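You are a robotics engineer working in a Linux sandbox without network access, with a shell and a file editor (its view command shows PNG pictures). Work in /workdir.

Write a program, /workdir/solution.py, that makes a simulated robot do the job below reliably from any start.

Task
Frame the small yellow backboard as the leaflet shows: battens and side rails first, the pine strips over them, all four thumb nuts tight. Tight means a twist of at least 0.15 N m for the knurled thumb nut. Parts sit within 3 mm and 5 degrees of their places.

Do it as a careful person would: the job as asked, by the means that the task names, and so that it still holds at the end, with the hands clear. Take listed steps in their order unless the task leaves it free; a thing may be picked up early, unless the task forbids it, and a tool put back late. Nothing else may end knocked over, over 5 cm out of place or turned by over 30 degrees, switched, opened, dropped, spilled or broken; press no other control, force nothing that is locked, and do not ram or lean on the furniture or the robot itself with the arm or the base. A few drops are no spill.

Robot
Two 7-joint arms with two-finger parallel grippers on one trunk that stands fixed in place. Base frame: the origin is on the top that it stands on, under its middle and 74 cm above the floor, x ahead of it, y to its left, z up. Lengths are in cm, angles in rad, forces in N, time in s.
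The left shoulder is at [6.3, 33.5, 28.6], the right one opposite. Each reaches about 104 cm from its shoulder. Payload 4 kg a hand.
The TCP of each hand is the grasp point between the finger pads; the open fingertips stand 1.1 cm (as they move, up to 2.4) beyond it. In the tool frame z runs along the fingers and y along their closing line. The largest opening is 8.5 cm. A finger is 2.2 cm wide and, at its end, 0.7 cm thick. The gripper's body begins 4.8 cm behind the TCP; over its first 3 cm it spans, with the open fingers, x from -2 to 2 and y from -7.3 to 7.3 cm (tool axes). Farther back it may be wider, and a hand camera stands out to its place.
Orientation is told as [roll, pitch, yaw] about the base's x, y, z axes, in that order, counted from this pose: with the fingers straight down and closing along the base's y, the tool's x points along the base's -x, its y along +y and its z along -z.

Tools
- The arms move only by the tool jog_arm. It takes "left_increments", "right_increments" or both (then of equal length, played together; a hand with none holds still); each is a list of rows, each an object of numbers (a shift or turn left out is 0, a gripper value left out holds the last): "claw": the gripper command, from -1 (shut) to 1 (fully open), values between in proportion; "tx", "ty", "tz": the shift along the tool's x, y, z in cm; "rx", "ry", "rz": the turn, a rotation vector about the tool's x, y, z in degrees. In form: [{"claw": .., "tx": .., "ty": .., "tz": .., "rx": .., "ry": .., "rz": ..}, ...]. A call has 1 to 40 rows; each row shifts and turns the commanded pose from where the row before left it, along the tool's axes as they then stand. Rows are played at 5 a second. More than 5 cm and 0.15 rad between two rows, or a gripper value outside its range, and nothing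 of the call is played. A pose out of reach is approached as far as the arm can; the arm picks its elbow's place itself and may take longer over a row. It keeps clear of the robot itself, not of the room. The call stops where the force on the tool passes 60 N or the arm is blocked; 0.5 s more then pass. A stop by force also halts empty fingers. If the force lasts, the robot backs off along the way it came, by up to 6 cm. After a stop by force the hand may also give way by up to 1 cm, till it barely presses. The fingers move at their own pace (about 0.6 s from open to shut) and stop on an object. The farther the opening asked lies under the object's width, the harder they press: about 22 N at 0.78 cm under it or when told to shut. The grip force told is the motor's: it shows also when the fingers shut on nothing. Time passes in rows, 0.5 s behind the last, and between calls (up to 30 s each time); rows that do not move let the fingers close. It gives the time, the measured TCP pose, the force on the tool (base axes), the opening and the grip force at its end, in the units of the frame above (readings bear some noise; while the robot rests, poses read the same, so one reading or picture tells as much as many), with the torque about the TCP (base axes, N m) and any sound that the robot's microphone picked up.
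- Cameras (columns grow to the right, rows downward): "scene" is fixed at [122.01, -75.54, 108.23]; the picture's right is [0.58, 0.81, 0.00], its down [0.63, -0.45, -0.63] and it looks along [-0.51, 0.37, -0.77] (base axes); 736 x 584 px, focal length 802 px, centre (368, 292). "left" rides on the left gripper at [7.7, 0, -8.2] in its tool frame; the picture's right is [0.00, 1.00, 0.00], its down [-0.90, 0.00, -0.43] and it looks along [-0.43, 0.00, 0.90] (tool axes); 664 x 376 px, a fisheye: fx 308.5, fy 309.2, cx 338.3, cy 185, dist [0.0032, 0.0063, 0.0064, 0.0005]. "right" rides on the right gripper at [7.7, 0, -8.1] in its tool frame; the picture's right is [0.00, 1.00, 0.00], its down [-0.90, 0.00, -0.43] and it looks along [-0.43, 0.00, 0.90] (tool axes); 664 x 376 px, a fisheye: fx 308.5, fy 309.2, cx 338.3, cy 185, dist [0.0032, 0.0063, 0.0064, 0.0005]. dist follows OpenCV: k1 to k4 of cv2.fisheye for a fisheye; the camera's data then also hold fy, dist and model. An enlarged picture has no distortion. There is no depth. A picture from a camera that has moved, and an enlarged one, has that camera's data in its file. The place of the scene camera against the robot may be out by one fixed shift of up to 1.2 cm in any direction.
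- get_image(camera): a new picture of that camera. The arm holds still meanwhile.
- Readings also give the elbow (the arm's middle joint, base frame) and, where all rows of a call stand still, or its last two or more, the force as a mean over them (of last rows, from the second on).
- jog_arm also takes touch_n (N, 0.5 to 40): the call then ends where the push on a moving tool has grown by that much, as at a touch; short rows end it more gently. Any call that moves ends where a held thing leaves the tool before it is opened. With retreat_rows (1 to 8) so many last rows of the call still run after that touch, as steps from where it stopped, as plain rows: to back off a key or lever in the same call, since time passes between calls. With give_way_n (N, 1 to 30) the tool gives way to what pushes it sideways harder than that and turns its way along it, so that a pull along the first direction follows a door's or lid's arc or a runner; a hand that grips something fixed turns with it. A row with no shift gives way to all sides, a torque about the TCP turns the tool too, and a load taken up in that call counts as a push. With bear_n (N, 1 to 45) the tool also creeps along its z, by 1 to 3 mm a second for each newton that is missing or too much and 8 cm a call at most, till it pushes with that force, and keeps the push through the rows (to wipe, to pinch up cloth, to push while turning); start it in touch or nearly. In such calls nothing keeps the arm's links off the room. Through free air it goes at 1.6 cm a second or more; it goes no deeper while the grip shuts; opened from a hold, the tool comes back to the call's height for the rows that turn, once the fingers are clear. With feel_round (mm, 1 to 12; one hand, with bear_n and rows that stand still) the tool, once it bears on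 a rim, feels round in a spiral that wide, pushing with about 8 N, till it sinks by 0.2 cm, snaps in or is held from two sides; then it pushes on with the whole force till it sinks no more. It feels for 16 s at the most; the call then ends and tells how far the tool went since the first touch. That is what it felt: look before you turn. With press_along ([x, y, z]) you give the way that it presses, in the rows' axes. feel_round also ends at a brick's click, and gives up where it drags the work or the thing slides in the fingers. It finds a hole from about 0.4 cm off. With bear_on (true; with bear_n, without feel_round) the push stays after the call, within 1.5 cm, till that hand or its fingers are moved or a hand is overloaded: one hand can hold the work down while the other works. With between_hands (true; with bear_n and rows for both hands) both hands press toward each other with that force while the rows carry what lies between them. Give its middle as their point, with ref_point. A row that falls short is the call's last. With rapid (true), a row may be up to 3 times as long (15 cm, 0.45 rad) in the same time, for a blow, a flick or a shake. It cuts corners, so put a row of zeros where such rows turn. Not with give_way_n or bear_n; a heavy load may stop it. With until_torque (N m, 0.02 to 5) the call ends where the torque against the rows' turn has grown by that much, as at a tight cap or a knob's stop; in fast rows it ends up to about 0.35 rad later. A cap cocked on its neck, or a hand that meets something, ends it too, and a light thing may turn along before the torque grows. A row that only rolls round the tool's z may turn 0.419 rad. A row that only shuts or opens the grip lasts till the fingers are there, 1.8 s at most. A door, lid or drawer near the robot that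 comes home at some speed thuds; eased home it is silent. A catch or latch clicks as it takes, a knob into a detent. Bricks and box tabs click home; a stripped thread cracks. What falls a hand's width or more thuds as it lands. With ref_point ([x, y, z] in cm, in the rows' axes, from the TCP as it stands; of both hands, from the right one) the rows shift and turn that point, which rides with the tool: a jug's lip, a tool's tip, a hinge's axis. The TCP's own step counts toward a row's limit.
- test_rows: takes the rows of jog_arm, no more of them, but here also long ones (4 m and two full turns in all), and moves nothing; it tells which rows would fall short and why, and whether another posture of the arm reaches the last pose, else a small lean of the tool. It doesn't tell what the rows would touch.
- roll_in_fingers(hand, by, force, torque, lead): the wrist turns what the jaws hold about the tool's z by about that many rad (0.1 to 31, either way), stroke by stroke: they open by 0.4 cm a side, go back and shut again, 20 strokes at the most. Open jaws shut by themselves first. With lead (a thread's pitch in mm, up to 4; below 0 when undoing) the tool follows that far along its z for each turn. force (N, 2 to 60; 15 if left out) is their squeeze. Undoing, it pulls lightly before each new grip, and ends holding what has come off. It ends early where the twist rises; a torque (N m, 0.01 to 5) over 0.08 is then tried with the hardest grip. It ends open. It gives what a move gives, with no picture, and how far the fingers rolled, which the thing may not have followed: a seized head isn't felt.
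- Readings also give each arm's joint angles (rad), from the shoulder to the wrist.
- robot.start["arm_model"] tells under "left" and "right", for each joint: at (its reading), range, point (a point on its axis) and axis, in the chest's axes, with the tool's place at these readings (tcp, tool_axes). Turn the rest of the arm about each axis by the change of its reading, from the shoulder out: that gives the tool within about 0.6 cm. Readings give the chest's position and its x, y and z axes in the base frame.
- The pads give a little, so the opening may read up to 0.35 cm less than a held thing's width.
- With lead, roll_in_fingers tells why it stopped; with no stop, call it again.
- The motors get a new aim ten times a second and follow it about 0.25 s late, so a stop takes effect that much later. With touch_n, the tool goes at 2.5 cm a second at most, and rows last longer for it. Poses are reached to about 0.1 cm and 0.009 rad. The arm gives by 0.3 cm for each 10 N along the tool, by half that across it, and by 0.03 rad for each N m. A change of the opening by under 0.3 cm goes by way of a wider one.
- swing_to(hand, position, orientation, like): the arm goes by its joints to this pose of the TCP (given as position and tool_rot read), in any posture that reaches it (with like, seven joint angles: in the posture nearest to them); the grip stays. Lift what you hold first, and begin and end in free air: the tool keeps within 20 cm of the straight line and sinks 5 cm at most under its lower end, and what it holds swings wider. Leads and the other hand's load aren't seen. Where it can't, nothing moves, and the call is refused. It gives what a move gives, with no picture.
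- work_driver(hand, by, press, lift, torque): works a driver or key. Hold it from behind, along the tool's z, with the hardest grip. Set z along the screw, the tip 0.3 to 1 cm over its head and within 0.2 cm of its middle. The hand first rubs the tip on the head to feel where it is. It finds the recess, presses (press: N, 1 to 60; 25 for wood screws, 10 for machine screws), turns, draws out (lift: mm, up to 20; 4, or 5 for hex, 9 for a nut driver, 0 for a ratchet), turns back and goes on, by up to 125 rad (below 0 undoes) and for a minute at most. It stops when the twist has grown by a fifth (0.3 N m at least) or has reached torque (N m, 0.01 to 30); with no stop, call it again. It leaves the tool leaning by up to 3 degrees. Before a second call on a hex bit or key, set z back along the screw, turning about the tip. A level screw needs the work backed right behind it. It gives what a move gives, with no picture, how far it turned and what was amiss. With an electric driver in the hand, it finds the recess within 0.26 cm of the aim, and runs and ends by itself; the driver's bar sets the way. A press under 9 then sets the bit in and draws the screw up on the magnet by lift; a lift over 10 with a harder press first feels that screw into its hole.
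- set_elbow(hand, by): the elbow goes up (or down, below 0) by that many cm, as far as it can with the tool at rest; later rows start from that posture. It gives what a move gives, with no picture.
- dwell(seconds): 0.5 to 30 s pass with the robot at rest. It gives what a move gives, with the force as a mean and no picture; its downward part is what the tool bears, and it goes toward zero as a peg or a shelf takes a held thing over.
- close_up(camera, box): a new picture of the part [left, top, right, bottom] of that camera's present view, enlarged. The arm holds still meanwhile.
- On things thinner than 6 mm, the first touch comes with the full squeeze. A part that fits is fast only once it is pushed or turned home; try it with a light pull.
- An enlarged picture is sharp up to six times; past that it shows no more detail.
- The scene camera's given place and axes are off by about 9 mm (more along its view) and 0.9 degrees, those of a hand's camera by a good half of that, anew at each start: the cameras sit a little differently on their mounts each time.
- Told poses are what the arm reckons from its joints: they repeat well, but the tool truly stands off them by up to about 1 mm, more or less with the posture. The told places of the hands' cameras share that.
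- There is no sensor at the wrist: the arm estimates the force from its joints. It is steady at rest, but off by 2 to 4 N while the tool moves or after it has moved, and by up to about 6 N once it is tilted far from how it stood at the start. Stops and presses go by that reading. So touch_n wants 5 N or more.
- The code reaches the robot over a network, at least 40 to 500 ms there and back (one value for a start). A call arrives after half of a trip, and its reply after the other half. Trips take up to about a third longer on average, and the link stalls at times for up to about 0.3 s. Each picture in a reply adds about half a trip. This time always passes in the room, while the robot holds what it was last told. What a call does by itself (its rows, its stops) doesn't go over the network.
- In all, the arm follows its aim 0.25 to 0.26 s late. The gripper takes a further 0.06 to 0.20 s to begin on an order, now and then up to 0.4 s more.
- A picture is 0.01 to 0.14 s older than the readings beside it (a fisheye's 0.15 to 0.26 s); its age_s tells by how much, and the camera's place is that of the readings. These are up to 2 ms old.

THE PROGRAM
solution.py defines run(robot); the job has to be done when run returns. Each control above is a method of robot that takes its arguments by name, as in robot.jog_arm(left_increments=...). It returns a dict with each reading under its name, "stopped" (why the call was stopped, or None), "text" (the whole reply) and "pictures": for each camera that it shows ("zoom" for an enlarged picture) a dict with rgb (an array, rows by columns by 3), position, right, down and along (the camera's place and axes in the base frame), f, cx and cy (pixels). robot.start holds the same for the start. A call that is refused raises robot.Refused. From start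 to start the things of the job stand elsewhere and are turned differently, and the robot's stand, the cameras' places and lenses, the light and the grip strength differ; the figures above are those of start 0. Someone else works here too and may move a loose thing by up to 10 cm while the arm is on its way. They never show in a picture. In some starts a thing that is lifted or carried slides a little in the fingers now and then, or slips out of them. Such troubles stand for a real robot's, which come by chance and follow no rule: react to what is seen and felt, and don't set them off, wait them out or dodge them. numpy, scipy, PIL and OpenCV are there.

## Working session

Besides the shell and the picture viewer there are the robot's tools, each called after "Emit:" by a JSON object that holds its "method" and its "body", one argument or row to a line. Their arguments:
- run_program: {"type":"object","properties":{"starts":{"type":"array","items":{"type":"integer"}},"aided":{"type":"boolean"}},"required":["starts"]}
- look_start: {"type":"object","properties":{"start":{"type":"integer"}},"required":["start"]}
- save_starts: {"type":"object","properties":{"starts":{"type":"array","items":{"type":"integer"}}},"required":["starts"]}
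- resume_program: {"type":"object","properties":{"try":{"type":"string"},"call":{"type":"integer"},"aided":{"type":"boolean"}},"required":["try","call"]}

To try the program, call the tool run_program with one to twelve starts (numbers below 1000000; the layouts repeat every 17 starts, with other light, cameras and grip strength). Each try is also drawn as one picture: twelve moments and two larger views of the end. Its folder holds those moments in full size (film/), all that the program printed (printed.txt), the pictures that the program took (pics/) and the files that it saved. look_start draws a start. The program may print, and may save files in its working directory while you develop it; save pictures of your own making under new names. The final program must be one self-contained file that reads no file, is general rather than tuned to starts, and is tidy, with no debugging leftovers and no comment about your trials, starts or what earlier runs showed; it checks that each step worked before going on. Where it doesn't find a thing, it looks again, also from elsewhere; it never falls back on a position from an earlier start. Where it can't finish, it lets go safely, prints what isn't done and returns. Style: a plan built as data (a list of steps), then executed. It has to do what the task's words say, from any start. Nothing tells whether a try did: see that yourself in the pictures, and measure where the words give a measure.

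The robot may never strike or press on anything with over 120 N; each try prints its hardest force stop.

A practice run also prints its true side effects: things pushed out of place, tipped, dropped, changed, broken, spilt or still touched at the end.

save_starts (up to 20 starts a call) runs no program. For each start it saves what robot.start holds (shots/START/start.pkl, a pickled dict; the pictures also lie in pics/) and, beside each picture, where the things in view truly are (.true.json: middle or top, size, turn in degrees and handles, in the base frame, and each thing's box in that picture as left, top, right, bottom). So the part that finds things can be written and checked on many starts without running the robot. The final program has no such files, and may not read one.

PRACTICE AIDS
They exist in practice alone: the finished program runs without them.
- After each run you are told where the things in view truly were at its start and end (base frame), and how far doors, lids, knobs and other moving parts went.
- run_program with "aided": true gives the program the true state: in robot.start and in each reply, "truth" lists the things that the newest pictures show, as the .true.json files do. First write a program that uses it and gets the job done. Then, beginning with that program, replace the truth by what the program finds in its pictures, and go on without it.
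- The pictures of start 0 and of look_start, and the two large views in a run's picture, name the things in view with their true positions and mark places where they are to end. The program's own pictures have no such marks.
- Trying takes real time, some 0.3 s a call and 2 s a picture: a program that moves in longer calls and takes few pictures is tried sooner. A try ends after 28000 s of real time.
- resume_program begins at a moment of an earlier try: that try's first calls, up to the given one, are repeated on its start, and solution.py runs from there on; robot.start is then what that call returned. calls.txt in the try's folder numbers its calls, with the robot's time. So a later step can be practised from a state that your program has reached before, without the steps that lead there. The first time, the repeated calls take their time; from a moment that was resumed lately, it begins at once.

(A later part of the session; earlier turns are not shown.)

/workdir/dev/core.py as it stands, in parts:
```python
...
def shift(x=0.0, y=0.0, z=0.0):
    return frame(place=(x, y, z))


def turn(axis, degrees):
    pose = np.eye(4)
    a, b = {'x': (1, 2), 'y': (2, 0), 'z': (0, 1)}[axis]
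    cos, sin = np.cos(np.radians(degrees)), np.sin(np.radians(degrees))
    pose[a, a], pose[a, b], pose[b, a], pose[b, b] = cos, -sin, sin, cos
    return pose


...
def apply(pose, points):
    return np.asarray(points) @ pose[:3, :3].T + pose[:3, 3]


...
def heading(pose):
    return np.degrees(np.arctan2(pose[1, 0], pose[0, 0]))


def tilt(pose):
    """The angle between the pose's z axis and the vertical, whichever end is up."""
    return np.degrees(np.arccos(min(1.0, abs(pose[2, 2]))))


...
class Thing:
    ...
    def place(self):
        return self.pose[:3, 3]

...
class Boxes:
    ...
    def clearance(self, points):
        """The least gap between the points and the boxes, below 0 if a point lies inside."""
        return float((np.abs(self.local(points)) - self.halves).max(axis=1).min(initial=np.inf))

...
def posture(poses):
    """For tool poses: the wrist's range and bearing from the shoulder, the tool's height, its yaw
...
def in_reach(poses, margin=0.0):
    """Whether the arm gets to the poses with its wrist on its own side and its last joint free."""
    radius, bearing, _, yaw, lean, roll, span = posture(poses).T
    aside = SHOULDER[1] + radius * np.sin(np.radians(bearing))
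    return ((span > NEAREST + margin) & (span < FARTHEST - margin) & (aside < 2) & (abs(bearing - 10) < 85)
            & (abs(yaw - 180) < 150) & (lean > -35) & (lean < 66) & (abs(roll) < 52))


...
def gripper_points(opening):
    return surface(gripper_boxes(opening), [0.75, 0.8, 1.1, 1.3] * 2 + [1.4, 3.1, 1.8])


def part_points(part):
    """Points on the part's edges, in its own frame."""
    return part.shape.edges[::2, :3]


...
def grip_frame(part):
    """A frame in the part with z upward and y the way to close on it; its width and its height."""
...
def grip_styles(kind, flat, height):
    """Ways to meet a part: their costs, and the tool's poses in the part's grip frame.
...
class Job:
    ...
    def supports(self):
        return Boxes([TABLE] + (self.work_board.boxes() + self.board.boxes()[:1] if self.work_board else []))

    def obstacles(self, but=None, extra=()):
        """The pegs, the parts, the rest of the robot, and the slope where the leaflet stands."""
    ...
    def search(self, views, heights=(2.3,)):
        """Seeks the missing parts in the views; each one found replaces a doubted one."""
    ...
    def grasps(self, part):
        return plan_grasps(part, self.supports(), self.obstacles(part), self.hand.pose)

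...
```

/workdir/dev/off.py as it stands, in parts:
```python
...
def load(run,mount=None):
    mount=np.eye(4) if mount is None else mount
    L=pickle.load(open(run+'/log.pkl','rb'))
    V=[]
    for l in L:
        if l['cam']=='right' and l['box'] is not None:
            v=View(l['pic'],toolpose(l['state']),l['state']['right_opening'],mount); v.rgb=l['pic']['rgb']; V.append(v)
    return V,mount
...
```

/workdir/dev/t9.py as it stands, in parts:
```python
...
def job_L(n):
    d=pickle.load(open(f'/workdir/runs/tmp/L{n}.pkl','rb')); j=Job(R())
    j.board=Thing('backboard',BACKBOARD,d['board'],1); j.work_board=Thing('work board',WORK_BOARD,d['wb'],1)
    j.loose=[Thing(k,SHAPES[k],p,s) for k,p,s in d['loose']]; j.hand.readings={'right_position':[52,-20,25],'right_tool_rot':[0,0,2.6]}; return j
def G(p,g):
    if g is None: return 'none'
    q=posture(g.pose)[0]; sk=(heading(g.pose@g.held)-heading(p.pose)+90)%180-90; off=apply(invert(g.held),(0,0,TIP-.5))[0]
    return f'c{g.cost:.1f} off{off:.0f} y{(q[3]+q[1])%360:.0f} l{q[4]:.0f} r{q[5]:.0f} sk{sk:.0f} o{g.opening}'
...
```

View /workdir/runs/tmp/v.png

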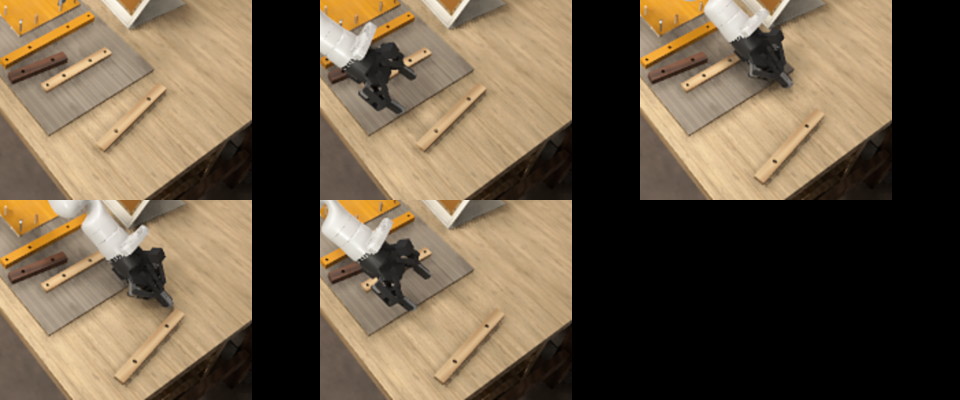

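```bash
cd /workdir; cat dev/t9.py dev/x2.py dev/x3.py
```

```text
from t7 import *
def job_L(n):
    d=pickle.load(open(f'/workdir/runs/tmp/L{n}.pkl','rb')); j=Job(R())
    j.board=Thing('backboard',BACKBOARD,d['board'],1); j.work_board=Thing('work board',WORK_BOARD,d['wb'],1)
    j.loose=[Thing(k,SHAPES[k],p,s) for k,p,s in d['loose']]; j.hand.readings={'right_position':[52,-20,25],'right_tool_rot':[0,0,2.6]}; return j
def G(p,g):
    if g is None: return 'none'
    q=posture(g.pose)[0]; sk=(heading(g.pose@g.held)-heading(p.pose)+90)%180-90; off=apply(invert(g.held),(0,0,TIP-.5))[0]
    return f'c{g.cost:.1f} off{off:.0f} y{(q[3]+q[1])%360:.0f} l{q[4]:.0f} r{q[5]:.0f} sk{sk:.0f} o{g.opening}'
if __name__=='__main__':
  for n in [int(a) for a in sys.argv[1:]] or [0,1,2,3,4,5,6,7,9,11,12,13,14,15]:
    j=job_L(n); o=f'L{n}'; t0=time.time()
    for st in PLAN[:12]:
        p=j.choose(st); g=next(j.grasps(p),None)
        if g is None or g.cost>4.5:
            o+=f' | {p.kind[:2]}({p.place[0]:.0f} h{heading(p.pose)%180:.0f} T{tilt(p.pose):.0f}) '+G(p,g)
            for k in range(3):
                v=j.shove_for(p,g)
                if not v: break
                p.pose=v.result; g=next(j.grasps(p),None); o+=f' ~{"DRAG" if v.on_top else "hook"}{norm(v.way):.1f} l{posture(v.pose)[0,4]:.0f}>({p.place[0]:.0f} h{heading(p.pose)%180:.0f}) '+G(p,g)
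        j.loose.remove(p); j.board.shape=j.board.shape.joined(p.shape,slot(st))
    print(o,'%.0fs'%(time.time()-t0),flush=True)
def _body(robot):
    job=Job(robot); job.get_ready(); job.survey()
    far=max([p for p in job.loose if p.kind!='nut'],key=lambda p:p.place[0]); near=min([p for p in job.loose if p.kind!='nut'],key=lambda p:p.place[0])
    for part in [far]+([near] if near.place[0]<12 else []):
        P('=== FETCH',D(part),'after call',_N[0])
        try:
            job.pick(part); print('ok')
        except Setback as e: print(part.kind,e)
        job.free_hand()
run=traced(_body)
FULL=globals().get('FULL',1)
_rd=Job.run_down; _sg=Job.sight
def _short(self,step):
    if CORNERS.index((step.x,step.y))<FULL: return _rd(self,step)
    self.hand.holding=False
    self.hand.call('roll_in_fingers',hand='right',by=3,force=15,torque=TIGHT,lead=PITCH); self.hand.unwind(); self.release()
def _sight(self,step):
    p,g=_sg(self,step)
    if step.kind=='nut' and p is not None and CORNERS.index((step.x,step.y))>=FULL: g=0
    return p,g
Job.run_down=_short; Job.sight=_sight
PLAN=PLAN[:12+FULL]
def _measure(job):
    step=PLAN[8]; nut,_=job.sight(step); h=job.hand
    pose=upright(nut.place+(0,0,TIP-0.3)); job.travel(shift(z=2.5)@pose,4.2); h.settle(shift(z=2.5)@pose,0,0.1); h.move(pose,step=0.6)
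    for grip in (0,1):
        P('MEASURE grip',grip)
        if grip: h.pinch(False)
        for d in [1]*4+[-1]*10+[-3]*5+([3]*12 if grip else []):
            h.robot.r.jog_arm(right_increments=[{'rz':d},{}]); r=h.robot.r.jog_arm(right_increments=[{},{},{}]); _N[0]+=2; h.readings.update(r)
            print('%d:%.1f/%.2f'%(d,heading(h.pose@DOWN),r['right_moment'][2]),end=' ',file=_OUT)
        P('')
    job.release()
def _body(robot):
    job=Job(robot); job.get_ready()
    ok=all(job.see_to(step) for step in PLAN)
    if ok and FULL: _measure(job)
    job.withdraw(); print('done',len(job.done))
run=traced(_body)
```

```bash
cd /workdir; cat src/b_shapes.py | sed -n 1,260p
```

```text
# ---------------------------------------------------------------- shapes

SIDE, END, HOLE, ROUND = range(4)
SIGNS = np.array(list(itertools.product((-1, 1), repeat=3)))


class Shape:
    """A rigid thing: its edges, its upright rods, and the boxes that it fills.

    An edge row holds a point, its tangent, the normals of the two faces and the edge's sort.
    """

    def __init__(self):
        self.edges = np.zeros((0, 13))
        self.rods = []
        self.boxes = []
        self.core = np.zeros((1, 3))

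    def add_edges(self, points, tangent, first, second, sort):
        columns = [np.broadcast_to(c, points.shape) for c in (points, tangent, first, second)]
        self.edges = np.vstack([self.edges, np.column_stack(columns + [np.full(len(points), sort)])])

    def add_box(self, size, z=0.0):
        half, axes = np.array(size) / 2, np.eye(3)
        self.boxes.append((shift(z=z), half))
        for along, a, b in ((0, 1, 2), (1, 0, 2), (2, 0, 1)):
            count = int(np.clip(size[along] / 0.6, (7, 7, 4)[along], 40))
            spread = (np.arange(count) + 0.5) / count * 2 - 1
            for sign_a, sign_b in itertools.product((-1, 1), repeat=2):
                first, second = sign_a * axes[a], sign_b * axes[b]
                points = (spread[:, None] * axes[along] + first + second) * half + (0, 0, z)
                self.add_edges(points, axes[along], first, second, END if along else SIDE)

    def add_circle(self, centre, radius, face, sort, count=12):
        angle = np.arange(count) * 2 * np.pi / count
        out = np.c_[np.cos(angle), np.sin(angle), 0 * angle]
        face = np.array([0, 0, face])
        self.add_edges(centre + radius * out, np.cross((0, 0, 1), out), face,
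                       face if sort == HOLE else out, sort)

    def add_peg(self, x, y, radius, top, tip_radius):
        self.rods.append((x, y, radius, 0.1, top - 0.2, ROUND))
        self.add_circle(np.array([x, y, top]), tip_radius, 1, ROUND, 8)
        self.boxes.append((shift(x, y, top / 2), np.array([0.75 * radius, 0.75 * radius, top / 2])))

    def joined(self, other, pose):
        """This shape with another one fixed to it at a pose that is not tilted."""
        whole = Shape()
        moved = other.edges.copy()
        moved[:, :12] = (moved[:, :12].reshape(-1, 3) @ pose[:3, :3].T).reshape(-1, 12)
        moved[:, :3] += pose[:3, 3]
        x, y, z = pose[:3, 3]
        whole.edges = np.vstack([self.edges, moved])
        whole.rods = self.rods + [(x, y, r, z + low, z + high, ROUND) for _, _, r, low, high, _ in other.rods]
        whole.boxes = self.boxes + other.boxes_at(pose)
        return whole

    def without(self, sort):
        shape = copy.copy(self)
        shape.edges = self.edges[self.edges[:, 12] != sort]
        return shape

    def boxes_at(self, pose):
        return [(pose @ place, half) for place, half in self.boxes]

    def outline(self, eye):
        """Points, tangents and sorts of the edges that face an eye given in the shape's frame."""
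        sight = eye - self.edges[:, :3]
        sight /= np.linalg.norm(sight, axis=1)[:, None]
        facing = np.maximum((sight * self.edges[:, 6:9]).sum(1), (sight * self.edges[:, 9:12]).sum(1))
        rows = [self.edges[facing > np.where(self.edges[:, 12] == HOLE, 0.3, 0.02)][:, [0, 1, 2, 3, 4, 5, 12]]]
        for x, y, radius, low, high, sort in self.rods:
            away = eye[:2] - (x, y)
            if norm(away) > 2 * radius:
                angles = np.arctan2(away[1], away[0]) + np.array([-1, 1]) * np.arccos(radius / norm(away))
                rows.append([(x + radius * np.cos(a), y + radius * np.sin(a), z, 0, 0, 1, sort)
                             for a in angles for z in np.linspace(low, high, 3 + int(1.5 * (high - low)))])
        rows = np.vstack(rows)
        return rows[:, :3], rows[:, 3:6], rows[:, 6].astype(int)


def bar_shape(kind):
    shape = Shape()
    shape.add_box(kind.size)
    shape.core = np.linspace(-0.45, 0.45, 15)[:, None] * (kind.size[0], 0, 0)
    for x, radius in ((kind.dowel_holes, 0.46), (kind.stud_holes, 0.375)):
        for sign, face in itertools.product((-1, 1), repeat=2) if x else ():
            shape.add_circle(np.array([sign * x, 0, face * kind.size[2] / 2]), radius, face, HOLE, 16)
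    return shape


def nut_shape(radius=1.265, collar=0.66, step=-0.26, hole=0.31):
    """A knurled disc on a collar; the collar's edges show only where its wall does."""
    shape = Shape()
    for r, low, high, sort in ((radius, step, 0.6, ROUND), (collar, -0.6, step, END)):
        half = np.array([0.92 * r, 0.39 * r, (high - low) / 2])
        shape.boxes += [(shift(z=(low + high) / 2) @ turn('z', angle), half) for angle in (0, 45, 90, 135)]
        shape.rods.append((0, 0, r, low + 0.12, high - 0.12, sort))
        for z, face in ((low, -1), (high, 1)):
            shape.add_circle(np.array([0, 0, z]), r, face * (sort == ROUND), sort, int(30 * r))
    for face in (-1, 1):
        shape.add_circle(np.array([0, 0, 0.6 * face]), hole, face, HOLE, 16)
    return shape


def board_shape(size, pegs=False):
    """A board whose frame lies in the middle of its upper face."""
    shape = Shape()
    shape.add_box(size, -size[2] / 2)
    if pegs:
        for a, b in itertools.product((-1, 1), repeat=2):
            shape.add_peg(6.0 * a, 8.8 * b, 0.4, DOWEL_TOP, 0.29)
            shape.add_peg(12.8 * a, 4.0 * b, 0.4, DOWEL_TOP, 0.29)
            shape.add_peg(12.8 * a, 8.8 * b, 0.3, STUD_TOP, 0.2)
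    return shape


SHAPES = {name: nut_shape() if name == 'nut' else bar_shape(kind) for name, kind in KINDS.items()}
BACKBOARD = board_shape(BACKBOARD_SIZE, pegs=True)
WORK_BOARD = board_shape(WORK_BOARD_SIZE)


class Thing:
    """A shape at a pose, with how well the pictures bear it out."""

    def __init__(self, kind, shape, pose, score=0.0):
        self.kind, self.shape, self.pose, self.score = kind, shape, pose, score

    @property
    def place(self):
        return self.pose[:3, 3]

    def boxes(self):
        return self.shape.boxes_at(self.pose)


class Boxes:
    """Boxes, each a pose and half sizes, packed for quick tests of many points."""

    def __init__(self, boxes):
        self.into = invert(np.reshape([pose for pose, _ in boxes], (-1, 4, 4)))[:, :3].astype(np.float32)
        self.halves = np.array([half for _, half in boxes], np.float32).reshape(-1, 3, 1)

    def local(self, points):
        """The points in each box's axes, by box, axis and point."""
        points = np.vstack([np.transpose(points), np.ones(len(points))]).astype(np.float32)
        return (self.into.reshape(-1, 4) @ points).reshape(-1, 3, points.shape[1])

    def clearance(self, points):
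        """The least gap between the points and the boxes, below 0 if a point lies inside."""
        return float((np.abs(self.local(points)) - self.halves).max(axis=1).min(initial=np.inf))

    def hide(self, eye, points):
        """Which of the points are hidden from the eye."""
        start = self.local([eye])
        ray = self.local(points) - start + 1e-6
        near, far = (0.04 - self.halves - start) / ray, (self.halves - 0.04 - start) / ray
        enter, leave = np.minimum(near, far).max(axis=1), np.maximum(near, far).min(axis=1)
        return ((enter < leave) & (enter < 1) & (leave > 0)).any(axis=0)


def finger_reach(opening):
    """How far the fingertips stand beyond the TCP."""
    return float(np.interp(opening, (2.4, 3.3, 5.0, 7.0, 8.5), (2.4, 2.33, 2.08, 1.6, 1.08)))


def gripper_boxes(opening):
    """The fingers, the gripper's body, the wrist and the camera, in the tool frame."""
    tip, inner = finger_reach(opening), opening / 2
    boxes = []
    for side in (-1, 1):
        for low, high, thick in ((0, 1.2, 0.8), (1.2, 2.6, 1.3), (2.6, 4.2, 2.0), (4.2, 7.2, 3.4)):
            boxes.append((shift(0, side * (inner + thick / 2), tip - (low + high) / 2),
                          np.array([1.1 if low < 4 else 1.9, thick / 2, (high - low) / 2])))
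    boxes.append((shift(z=-6.3), np.array([2.0, 6.3 + opening / 8.5, 1.5])))
    boxes.append((shift(z=-20.0), np.array([4.2, 4.6, 12.2])))
    boxes.append((shift(7.9, 0, -10.6), np.array([2.2, 2.6, 2.4])))
    return boxes
```

```bash
cd /workdir; for d in runs/01[3678]_*; do python3 - "$d" <<'E'
import sys,re,os
d=sys.argv[1]
if not os.path.exists(d+'/out.txt'): sys.exit()
L=open(d+'/out.txt').read().split('\n'); out=[]; n=0
for i,l in enumerate(L):
    m=re.search(r'#(\d+)',l)
    if m: n=int(m.group(1))
    if l.startswith(' recheck') and 's0.00' in l:
        prev=[x for x in L[max(0,i-12):i] if 'SHOVE' in x]
        z=[x for x in l[9:].split(';') if 's0.00' in x]
        nx=L[i+1][:70] if L[i+1].startswith(' search') else ''
        out.append(f'   #{n} {z[0][:48]} -> {nx}'+(' (shove)' if prev else ''))
st=int(d.split('start')[1])
print(d[5:],'L%d'%(st%17),'calls',n); print('\n'.join(out[:5])) if out else None
E
done
```

```text
013_start53 L2 calls 364
013_start57 L6 calls 335
   #208 long strip[73.45,-24.57,1.5] h29.4 T0 s0.00 ->  search long strip[72.87,-25.06,1.46] h28.5 T0 s0.97 missing []
013_start58 L7 calls 701
013_start60 L9 calls 312
   #163 long strip[11.39,-14.81,1.39] h79.8 T15 s0.00 ->  search long strip[11.46,-14.01,2.7] h-100.1 T6 s0.58 missing []
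   #200 long strip[11.33,-14.82,1.35] h80.1 T15 s0.00 ->  search long strip[11.43,-14.05,2.67] h79.9 T6 s0.56 missing []
016_start70 L2 calls 769
   #183 long strip[24.07,-9.48,1.5] h31.3 T0 s0.00 ->  search long strip[24.6,-10.23,1.47] h31.9 T0 s0.95 missing []
   #404 long strip[76.32,-19.,0.62] h89.9 T0 s0.00 ->  search long strip[81.01,-17.88,0.64] h90.0 T0 s0.94 missing []
   #411 long strip[76.18,-19.18,0.64] h90.0 T0 s0.00 ->  search long strip[79.51,-18.27,1.44] h90.3 T89 s0.80 missing []
   #505 nut[45.2,-31.34,1.47] h0.1 T0 s0.00 ->  search nut[42.57,-31.66,1.49] h0.9 T0 s0.94 missing []
   #644 nut[34.71,-5.6,3.85] h-5.9 T69 s0.00 ->  search nut[45.98,5.93,1.27] h-1.3 T89 s0.52 missing []
016_start77 L9 calls 437
016_start79 L11 calls 791
   #568 nut[11.06,-17.71,0.82] h-127.5 T26 s0.00 ->  search nut[10.92,-18.29,0.83] h-128.4 T26 s0.83 missing []
016_start80 L12 calls 401
017_start172 L2 calls 56
017_start174 L4 calls 39
017_start175 L5 calls 51
017_start176 L6 calls 57
017_start178 L8 calls 41
017_start181 L11 calls 60
017_start185 L15 calls 59
017_start186 L16 calls 39
018_start189 L2 calls 66
   #37 long strip[88.84,-16.46,1.39] h135.8 T11 s0.00 ->  search long strip[91.89,-14.17,1.46] h159.8 T0 s0.85 missing [] (shove)
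018_start190 L3 calls 48
018_start192 L5 calls 51
018_start193 L6 calls 39
   #37 long strip[101.36,-14.41,0.59] h79.8 T0 s0.00 ->  search long strip[106.05,-16.1,0.59] h100.9 T0 s0.81 missing [] (shove)
018_start202 L15 calls 57
   #37 short strip[93.27,-14.44,1.05] h135.5 T7 s0.00 ->  search short strip[91.76,-15.86,1.43] h120.8 T0 s0.88 missing [] (shove)
   #46 long strip[87.67,-10.,1.5] h97.5 T0 s0.00 ->  search short strip[94.35,-13.12,1.39] h142.4 T6 s0.88; long strip[85. (shove)
018_start210 L6 calls 57
   #46 long strip[100.11,-13.83,0.64] h58.2 T0 s0.00 ->  search long strip[101.46,-14.1,0.64] h53.1 T0 s0.85 missing [] (shove)
018_start219 L15 calls 57
   #37 short strip[93.28,-14.58,1.09] h135.2 T7 s0.00 ->  search short strip[92.04,-15.8,1.46] h123.1 T0 s0.85 missing [] (shove)
   #46 short strip[94.47,-13.1,1.46] h153.1 T0 s0.00 ->  search short strip[94.3,-13.33,1.34] h142.7 T6 s0.86 missing [] (shove)
018_start227 L6 calls 57
   #46 long strip[99.23,-13.88,0.58] h63.3 T0 s0.00 ->  search long strip[101.31,-14.36,0.57] h54.0 T0 s0.86 missing [] (shove)
```

```bash
cd /workdir/dev; cat t7.py | head -30; cat > t10.py <<'E'
from t9 import *
j=job_L(5); p=min([q for q in j.loose if q.kind!='nut'],key=lambda q:q.place[0]); j.loose=[q for q in j.loose if q is p or q.kind=='nut']
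print(p.place,heading(p.pose),tilt(p.pose),p.pose[:3,:3].round(3))
base,width,height=grip_frame(p); styles,costs,poses,sq=grip_styles(p.kind,tilt(p.pose)<15,height); poses=base@poses
S,O=j.supports(),j.obstacles(p)
for st,c,pose in zip(styles,costs,poses):
    if abs(st.skew)<=0 and c<5 and in_reach(pose)[0]:
        pts=apply(pose,np.vstack([gripper_points(3.6),gripper_points(2.4)])); q=posture(pose)[0]
        print(st,'c%.1f'%c,'sup %.2f obs %.2f'%(S.clearance(pts),O.clearance(pts)),'span %.1f bear %.0f yaw %.0f l%.0f r%.0f'%(q[6],q[1],q[3],q[4],q[5]), (pose[:3,3]-31*pose[:3,2]).round(1))
for g in itertools.islice(j.grasps(p),8): print(G(p,g))
E
python3 t10.py
```

```text
from off import *
import glob
class R: start={}
def job_of(run,k=0):
    f=sorted(glob.glob(f'/workdir/runs/{run}/state*.pkl'),key=lambda f:int(f.split('state')[-1][:-4]))[k]
    d=pickle.load(open(f,'rb')); j=Job(R()); sh=BACKBOARD; j.done=[PLAN[i] for i in d['done']]
    for st in j.done[:12]: sh=sh.joined(SHAPES[st.kind],slot(st))
    j.board=Thing('backboard',sh,d['board'],1); j.work_board=Thing('work board',WORK_BOARD,d['wb'],1)
    j.loose=[Thing(k,SHAPES[k],p,s) for k,p,s in d['loose']]; j.hand.readings={'right_position':[52,-20,25],'right_tool_rot':[0,0,2.6]}; return j
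def show(j,p,n=6):
    print(p.kind,p.place.round(1),'h%.0f T%.0f'%(heading(p.pose),tilt(p.pose)))
    for g in itertools.islice(j.grasps(p),n):
        q=posture(g.pose)[0]; sk=(heading(g.pose@g.held)-heading(p.pose)+90)%180-90
        print(f'   c{g.cost:.1f} x{g.held[0,3]:.1f},{g.held[2,3]:.1f} y{(q[3]+q[1])%360:.0f} l{q[4]:.0f} r{q[5]:.0f} d{q[6]:.0f} sk{sk:.0f} o{g.opening} left{levelled(p,g.held)[2]:.0f}')
if __name__=='__main__':
    j=job_of('016_start79',-6); show(j,j.loose[0])
    j=job_of('016_start79',-5); show(j,j.loose[0])
    j=job_of('016_start70',5)
    for p in j.loose:
        if p.kind=='long strip': show(j,p,8)
    j=job_of('013_start57',5)
    for p in j.loose:
        if p.kind=='long strip': show(j,p,8)
[ 10.92659233 -14.96657722   1.41783509] 93.47937141062468 13.828581359665812 [[-0.061 -0.971 -0.231]
 [ 0.997 -0.047 -0.062]
 [ 0.049 -0.234  0.971]]
Style(offset=-4, spin=180, skew=0, lean=-20, roll=-20) c4.3 sup -0.01 obs 4.03 span 25.3 bear 69 yaw 199 l-17 r-6 [14.8 -9.7 33.3]
Style(offset=-2, spin=180, skew=0, lean=-20, roll=-20) c3.8 sup 0.09 obs 3.16 span 27.1 bear 71 yaw 198 l-17 r-6 [14.6 -7.7 33.4]
Style(offset=-2, spin=180, skew=0, lean=-20, roll=-10) c2.5 sup 0.36 obs -0.62 span 26.0 bear 84 yaw 185 l-17 r4 [ 8.8 -7.6 33.5]
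Style(offset=0, spin=180, skew=0, lean=-20, roll=-20) c3.3 sup 0.18 obs 2.69 span 29.0 bear 73 yaw 196 l-17 r-6 [14.5 -5.7 33.5]
Style(offset=0, spin=180, skew=0, lean=-20, roll=-10) c2.0 sup 0.46 obs -1.37 span 28.0 bear 84 yaw 184 l-17 r4 [ 8.7 -5.6 33.6]
Style(offset=2, spin=180, skew=0, lean=-20, roll=-20) c3.8 sup 0.28 obs 2.15 span 30.8 bear 74 yaw 195 l-17 r-6 [14.4 -3.7 33.6]
Style(offset=2, spin=180, skew=0, lean=-20, roll=-10) c2.5 sup 0.56 obs -1.52 span 30.0 bear 85 yaw 184 l-17 r4 [ 8.6 -3.6 33.7]
Style(offset=2, spin=180, skew=0, lean=-10, roll=-20) c3.4 sup 0.27 obs 2.96 span 26.2 bear 71 yaw 200 l-7 r-6 [14.4 -9.  34.5]
Style(offset=4, spin=180, skew=0, lean=-20, roll=-20) c4.3 sup 0.38 obs 1.61 span 32.7 bear 75 yaw 194 l-17 r-6 [14.3 -1.7 33.7]
Style(offset=4, spin=180, skew=0, lean=-20, roll=-10) c3.0 sup 0.66 obs -1.68 span 31.9 bear 86 yaw 183 l-17 r4 [ 8.5 -1.6 33.8]
Style(offset=4, spin=180, skew=0, lean=-10, roll=-20) c3.9 sup 0.36 obs 1.96 span 28.0 bear 72 yaw 199 l-7 r-6 [14.3 -7.  34.6]
Style(offset=4, spin=180, skew=0, lean=-10, roll=-10) c2.6 sup 0.66 obs -1.14 span 26.8 bear 85 yaw 187 l-7 r4 [ 8.5 -7.1 34.7]
Style(offset=6, spin=180, skew=0, lean=-20, roll=-20) c4.8 sup 0.48 obs 0.48 span 34.6 bear 76 yaw 192 l-17 r-6 [14.2  0.3 33.8]
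Style(offset=6, spin=180, skew=0, lean=-20, roll=-10) c3.5 sup 0.76 obs -1.86 span 33.9 bear 86 yaw 183 l-17 r4 [ 8.3  0.4 33.8]
Style(offset=6, spin=180, skew=0, lean=-10, roll=-20) c4.4 sup 0.46 obs 1.17 span 29.8 bear 74 yaw 197 l-7 r-6 [14.2 -5.  34.7]
Style(offset=6, spin=180, skew=0, lean=-10, roll=-10) c3.1 sup 0.76 obs -1.89 span 28.7 bear 85 yaw 186 l-7 r4 [ 8.4 -5.1 34.8]
Style(offset=8, spin=180, skew=0, lean=-10, roll=-20) c4.9 sup 0.56 obs 0.25 span 31.7 bear 75 yaw 196 l-7 r-6 [14.1 -3.  34.8]
Style(offset=8, spin=180, skew=0, lean=-10, roll=-10) c3.6 sup 0.86 obs -2.01 span 30.7 bear 86 yaw 185 l-7 r4 [ 8.2 -3.1 34.9]
Style(offset=8, spin=180, skew=0, lean=0, roll=-20) c4.5 sup 0.45 obs 0.97 span 26.7 bear 71 yaw 202 l3 r-6 [14.3 -8.4 34.8]
Style(offset=8, spin=180, skew=0, lean=0, roll=-10) c3.2 sup 0.75 obs 0.14 span 25.2 bear 84 yaw 189 l3 r4 [ 8.5 -8.7 35. ]
c5.1 off0 y259 l-14 r3 sk-13 o4.6
c5.4 off0 y269 l-17 r-6 sk-7 o4.2
c5.5 off2 y271 l-7 r-6 sk-3 o4.2
c5.6 off-2 y259 l-14 r3 sk-13 o4.6
c5.9 off2 y269 l-17 r-6 sk-7 o4.2
c6.0 off2 y266 l-6 r-7 sk-8 o4.4
c6.0 off4 y271 l-7 r-6 sk-3 o4.2
c6.4 off2 y264 l-15 r-6 sk-12 o4.4
```

```bash
cd /workdir/dev; python3 - <<'E'
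import json,glob
for n in (5,9):
  for f in glob.glob(f'/workdir/shots/{n}/**/*scene.true.json',recursive=True):
    d=json.load(open(f))
    for t in (d if isinstance(d,list) else d.get('things',d)):
        if 'long pine' in str(t): print(n,t)
E
grep -h "long strip\[1[01]\." ../runs/017_start175/out.txt ../runs/016_start77/out.txt ../runs/013_start60/out.txt| grep -v search | cut -c1-200 | head -30; cat t4.py | head -40
```

```text
5 {'name': 'long pine cover strip', 'centre': [10.7, -14.9, 1.2], 'size': [23.1, 2.4, 1.2], 'yaw': -84.0, 'tilt': 15, 'foot_top_z': [0.0, 2.4], 'box': [263, 124, 373, 172]}
5 {'name': 'long pine cover strip', 'centre': [90.8, -11.9, 1.5], 'size': [23.1, 2.4, 1.2], 'yaw': -91.0, 'tilt': 0, 'foot_top_z': [0.9, 2.1], 'box': [546, 429, 704, 530]}
9 {'name': 'long pine cover strip', 'centre': [11.3, -14.9, 1.3], 'size': [23.1, 2.4, 1.2], 'yaw': -100.0, 'tilt': 14, 'foot_top_z': [0.0, 2.7], 'box': [291, 152, 395, 179]}
9 {'name': 'long pine cover strip', 'centre': [93.0, -25.2, 1.4], 'size': [23.1, 2.4, 1.2], 'yaw': 51.0, 'tilt': 6, 'foot_top_z': [0.0, 2.8], 'box': [445, 414, 607, 463]}
  long strip[10.73,-14.85,1.24] h95.8 T17 s0.78
=== FETCH long strip[10.73,-14.85,1.24] h95.8 T17 s0.78 after call 41
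 grasp long strip[10.73,-14.85,1.24] h95.8 T17 s0.78 -> c12.6 [10.33,-14.81,2.21] yaw346.9 l43.9 r7.5 d26 o8.5 skew64 x-1.0
 recheck long strip[10.74,-14.92,1.16] h95.8 T16 s0.79
 grasp long strip[10.74,-14.92,1.16] h95.8 T16 s0.79 -> c14.6 [10.57,-14.7,2.56] yaw43.2 l8.5 r-11.3 d26 o7.6 skew-49 x-0.2
  long strip[11.44,-14.83,1.31] h79.9 T12 s0.78
 grasp long strip[11.44,-14.83,1.31] h79.9 T12 s0.78 -> c4.3 [11.44,-14.28,3.83] yaw255.7 l-17.1 r2.4 d29 o4.2 skew-3 x0.2
 recheck long strip[11.27,-14.7,1.33] h80.0 T11 s0.83
 grasp long strip[11.27,-14.7,1.33] h80.0 T11 s0.83 -> c4.1 [11.29,-14.17,3.85] yaw256.0 l-17.0 r1.7 d29 o4.2 skew-3 x0.2
  long strip[11.39,-14.81,1.39] h79.8 T15 s0.84
 grasp long strip[11.39,-14.81,1.39] h79.8 T15 s0.84 -> c4.8 [11.32,-14.29,3.81] yaw249.8 l-15.5 r5.3 d28 o4.4 skew-8 x0.2
 recheck long strip[11.39,-14.81,1.39] h79.8 T15 s0.00
 grasp long strip[11.46,-14.01,2.7] h-100.1 T6 s0.58 -> c2.8 [11.42,-13.57,5.03] yaw258.9 l-14.3 r2.9 d28 o4.2 skew0 x0.2
  long strip[11.33,-14.82,1.35] h80.1 T15 s0.86
 grasp long strip[11.33,-14.82,1.35] h80.1 T15 s0.86 -> c4.7 [11.26,-14.3,3.77] yaw250.0 l-15.7 r5.3 d28 o4.4 skew-8 x0.2
 recheck long strip[11.33,-14.82,1.35] h80.1 T15 s0.00
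 grasp long strip[11.43,-14.05,2.67] h79.9 T6 s0.56 -> c2.8 [11.39,-13.6,5.01] yaw258.9 l-14.4 r3.1 d28 o4.2 skew0 x0.2
  long strip[11.38,-14.85,1.38] h80.0 T15 s0.82
 grasp long strip[11.38,-14.85,1.38] h80.0 T15 s0.82 -> c4.6 [11.32,-14.33,3.8] yaw250.0 l-15.5 r5.3 d28 o4.4 skew-8 x0.2
  long strip[11.38,-14.83,1.36] h80.0 T15 s0.87
 grasp long strip[11.38,-14.83,1.36] h80.0 T15 s0.87 -> c4.7 [11.31,-14.3,3.78] yaw249.9 l-15.6 r5.5 d28 o4.4 skew-8 x0.2
 recheck long strip[11.48,-14.06,2.62] h79.9 T6 s0.60
 grasp long strip[11.48,-14.06,2.62] h79.9 T6 s0.60 -> c2.8 [11.41,-13.59,4.95] yaw258.6 l-14.7 r3.9 d29 o4.2 skew0 x0.2
  long strip[11.39,-14.84,1.37] h80.0 T15 s0.87
 grasp long strip[11.39,-14.84,1.37] h80.0 T15 s0.87 -> c5.3 [11.2,-13.84,3.07] yaw53.2 l53.4 r-25.6 d47 o4.4 skew-5 x-1.0
from off import *
class R: start={}
for s in [int(a) for a in sys.argv[1:]] or range(17):
    T=truth(s); j=Job(R()); 
    for k,c,y,t in T:
        if k=='backboard': j.board=Thing(k,BACKBOARD,shift(*c[:2],1.8)@turn('z',y),1)
        elif k=='work': j.work_board=Thing(k,WORK_BOARD,shift(*c[:2],.9)@turn('z',y),1)
    for k,c,y,t in T:
        if k in SHAPES:
            opts=[frame(place=c)@turn('z',y)@turn('x',t),frame(place=c)@turn('z',y)@turn('x',-t)] if k!='nut' else [frame(place=c)@turn('z',a)@turn('x',t) for a in (0,-90)]
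            if 0<t<10 and k!='nut': opts=[frame(place=c)@turn('z',y)@turn('y',a)@turn('x',b) for a in np.arange(-t,t+.1,.5) for b in (-1,1)*np.array(np.sqrt(t*t-a*a))]
            P=max(opts,key=lambda P:j.supports().clearance(apply(P,SHAPES[k].edges[:,:3])))
            j.loose.append(Thing(k,SHAPES[k],P,1))
    now=tool_pose((52,-20,25),150); o=f'L{s}'; t0=time.time()
    for st in PLAN[:12]:
        j.hand.readings={'right_position':now[:3,3],'right_tool_rot':[0,0,2.6]}
        try: p=j.choose(st)
        except Setback: p=None
        if p is None: o+=f' [{st.kind} NONE]'; continue
        g=next(plan_grasps(p,j.supports(),j.obstacles(p),now)); j.loose.remove(p)
        q=posture(g.pose)[0]
        if not is_handy(p,g.held) or g.cost>2:
            L=next(plan_landings(p,g.held,g.width,j.work_board,j.obstacles(extra=j.board.boxes()[:1]),g.pose),None)
            sk=(heading(g.pose@g.held)-heading(p.pose)+90)%180-90
            o+=f' {p.kind[:2]}({p.place[0]:.0f} c{g.cost:.1f} x{norm(g.held[:2,3]):.0f} y{q[3]+q[1]:.0f} l{q[4]:.0f} r{q[5]:.0f} sk{sk:.0f} o{g.opening}>'+('None' if L is None else '%.0f,%.0f,%.1f T%.0f'%(*(L@g.held)[:3,3],tilt(L@g.held)))+')'
        elif g.cost>1: o+=f' {p.kind[:2]}(D c{g.cost:.1f} o{g.opening})'
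        j.board.shape=j.board.shape.joined(p.shape,slot(st))
    print(o,'%.0fs'%(time.time()-t0),flush=True)
```

```bash
cd /workdir/dev; cat > t10.py <<'E'
from t9 import *
j=job_L(5); p=min([q for q in j.loose if q.kind!='nut'],key=lambda q:q.place[0]); j.loose=[q for q in j.loose if q is p or q.kind=='nut']
j.work_board.pose=shift(52.09,-17.07,0.89)
p.pose=shift(10.75,-14.91,1.18)@turn('z',95.8)@turn('y',1.5)@turn('x',-15)
print(p.place,heading(p.pose),tilt(p.pose),p.pose[:3,2].round(3), j.supports().clearance(apply(p.pose,part_points(p))))
base,width,height=grip_frame(p); styles,costs,poses,sq=grip_styles(p.kind,tilt(p.pose)<15,height); poses=base@poses
S,O=j.supports(),j.obstacles(p)
for st,c,pose in zip(styles,costs,poses):
    if abs(st.skew)<=0 and c<5 and in_reach(pose)[0]:
        pts=apply(pose,np.vstack([gripper_points(3.6),gripper_points(2.4)])); q=posture(pose)[0]
        print(tuple(st),'c%.1f'%c,'sup %.2f obs %.2f'%(S.clearance(pts),O.clearance(pts)),'span %.1f bear %.0f yaw %.0f l%.0f r%.0f'%(q[6],q[1],q[3],q[4],q[5]), (pose[:3,3]-31*pose[:3,2]).round(1),'tipz %.2f'%pts[:,2].min())
for g in itertools.islice(j.grasps(p),8): print(G(p,g))
E
python3 t10.py
```

```text
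[ 10.75 -14.91   1.18] 95.8 15.07310044648312 [-0.26  -0.001  0.966] 0.011692047119140625
(-6, 180, 0, -20, -20) c4.8 sup 0.15 obs 3.13 span 25.3 bear 72 yaw 198 l-21 r-4 [13.5 -9.2 32.7] tipz 1.04
(-4, 180, 0, -20, -20) c4.3 sup 0.10 obs 2.14 span 27.1 bear 74 yaw 196 l-21 r-4 [13.3 -7.2 32.7] tipz 0.99
(-4, 180, 0, -20, -10) c3.0 sup 0.35 obs -1.39 span 26.1 bear 87 yaw 184 l-21 r6 [ 7.5 -7.3 32.6] tipz 0.92
(-2, 180, 0, -20, -20) c3.8 sup 0.05 obs 1.98 span 29.0 bear 76 yaw 195 l-21 r-4 [13.1 -5.2 32.6] tipz 0.94
(-2, 180, 0, -20, -10) c2.5 sup 0.29 obs -2.25 span 28.0 bear 87 yaw 183 l-21 r6 [ 7.3 -5.3 32.5] tipz 0.87
(0, 180, 0, -20, -20) c3.3 sup -0.01 obs 1.60 span 30.8 bear 77 yaw 193 l-21 r-4 [12.9 -3.2 32.6] tipz 0.88
(0, 180, 0, -20, -10) c2.0 sup 0.24 obs -2.80 span 30.0 bear 88 yaw 182 l-21 r6 [ 7.1 -3.3 32.5] tipz 0.81
(0, 180, 0, -10, -20) c2.9 sup -0.04 obs 2.19 span 26.2 bear 74 yaw 199 l-11 r-5 [13.1 -8.4 33.9] tipz 0.85
(2, 180, 0, -20, -20) c3.8 sup -0.06 obs 0.99 span 32.7 bear 78 yaw 192 l-21 r-4 [12.7 -1.2 32.5] tipz 0.83
(2, 180, 0, -20, -10) c2.5 sup 0.23 obs -3.19 span 31.9 bear 88 yaw 182 l-21 r6 [ 6.9 -1.3 32.4] tipz 0.76
(2, 180, 0, -10, -20) c3.4 sup -0.10 obs 1.62 span 28.0 bear 75 yaw 198 l-11 r-5 [12.9 -6.4 33.8] tipz 0.79
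(2, 180, 0, -10, -10) c2.1 sup 0.21 obs -2.06 span 26.8 bear 88 yaw 186 l-11 r5 [ 7.1 -6.7 33.8] tipz 0.77
(4, 180, 0, -20, -20) c4.3 sup -0.11 obs 0.69 span 34.6 bear 79 yaw 191 l-21 r-4 [12.5  0.7 32.5] tipz 0.78
(4, 180, 0, -20, -10) c3.0 sup 0.20 obs -2.98 span 33.9 bear 89 yaw 182 l-21 r6 [ 6.7  0.7 32.3] tipz 0.71
(4, 180, 0, -10, -20) c3.9 sup -0.15 obs 0.97 span 29.8 bear 77 yaw 196 l-11 r-5 [12.7 -4.4 33.8] tipz 0.74
(4, 180, 0, -10, -10) c2.6 sup 0.19 obs -2.68 span 28.8 bear 88 yaw 185 l-11 r5 [ 6.9 -4.7 33.7] tipz 0.72
(6, 180, 0, -10, -20) c4.4 sup -0.14 obs 0.32 span 31.7 bear 78 yaw 195 l-11 r-5 [12.5 -2.4 33.7] tipz 0.69
(6, 180, 0, -10, -10) c3.1 sup 0.14 obs -3.09 span 30.7 bear 89 yaw 185 l-11 r5 [ 6.7 -2.7 33.7] tipz 0.67
(6, 180, 0, 0, -20) c4.0 sup -0.16 obs 1.25 span 26.7 bear 75 yaw 201 l-2 r-5 [13.  -7.8 34.1] tipz 0.68
(6, 180, 0, 0, -10) c2.8 sup 0.13 obs -0.42 span 25.3 bear 87 yaw 189 l-2 r5 [ 7.2 -8.4 34.1] tipz 0.68
(8, 180, 0, -10, -20) c4.9 sup -0.19 obs -0.72 span 33.6 bear 79 yaw 194 l-11 r-5 [12.3 -0.4 33.7] tipz 0.64
(8, 180, 0, -10, -10) c3.6 sup 0.22 obs -3.35 span 32.7 bear 89 yaw 184 l-11 r5 [ 6.5 -0.7 33.6] tipz 0.62
(8, 180, 0, 0, -20) c4.5 sup -0.21 obs 0.23 span 28.6 bear 76 yaw 200 l-2 r-5 [12.8 -5.8 34.1] tipz 0.62
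(8, 180, 0, 0, -10) c3.2 sup 0.12 obs -2.25 span 27.2 bear 88 yaw 188 l-2 r5 [ 7.  -6.4 34.1] tipz 0.62
c6.9 off-6 y270 l-21 r-4 sk-7 o4.2
c14.6 off0 y223 l-9 r11 sk-49 o8.2
c14.6 off-2 y228 l-10 r12 sk-44 o7.4
c14.8 off0 y214 l-8 r9 sk-59 o8.5
c14.9 off0 y43 l9 r-11 sk-49 o8.2
c14.9 off-2 y48 l10 r-12 sk-44 o7.4
c15.1 off0 y219 l-8 r10 sk-54 o8.5
c15.2 off0 y34 l8 r-9 sk-59 o8.5
```

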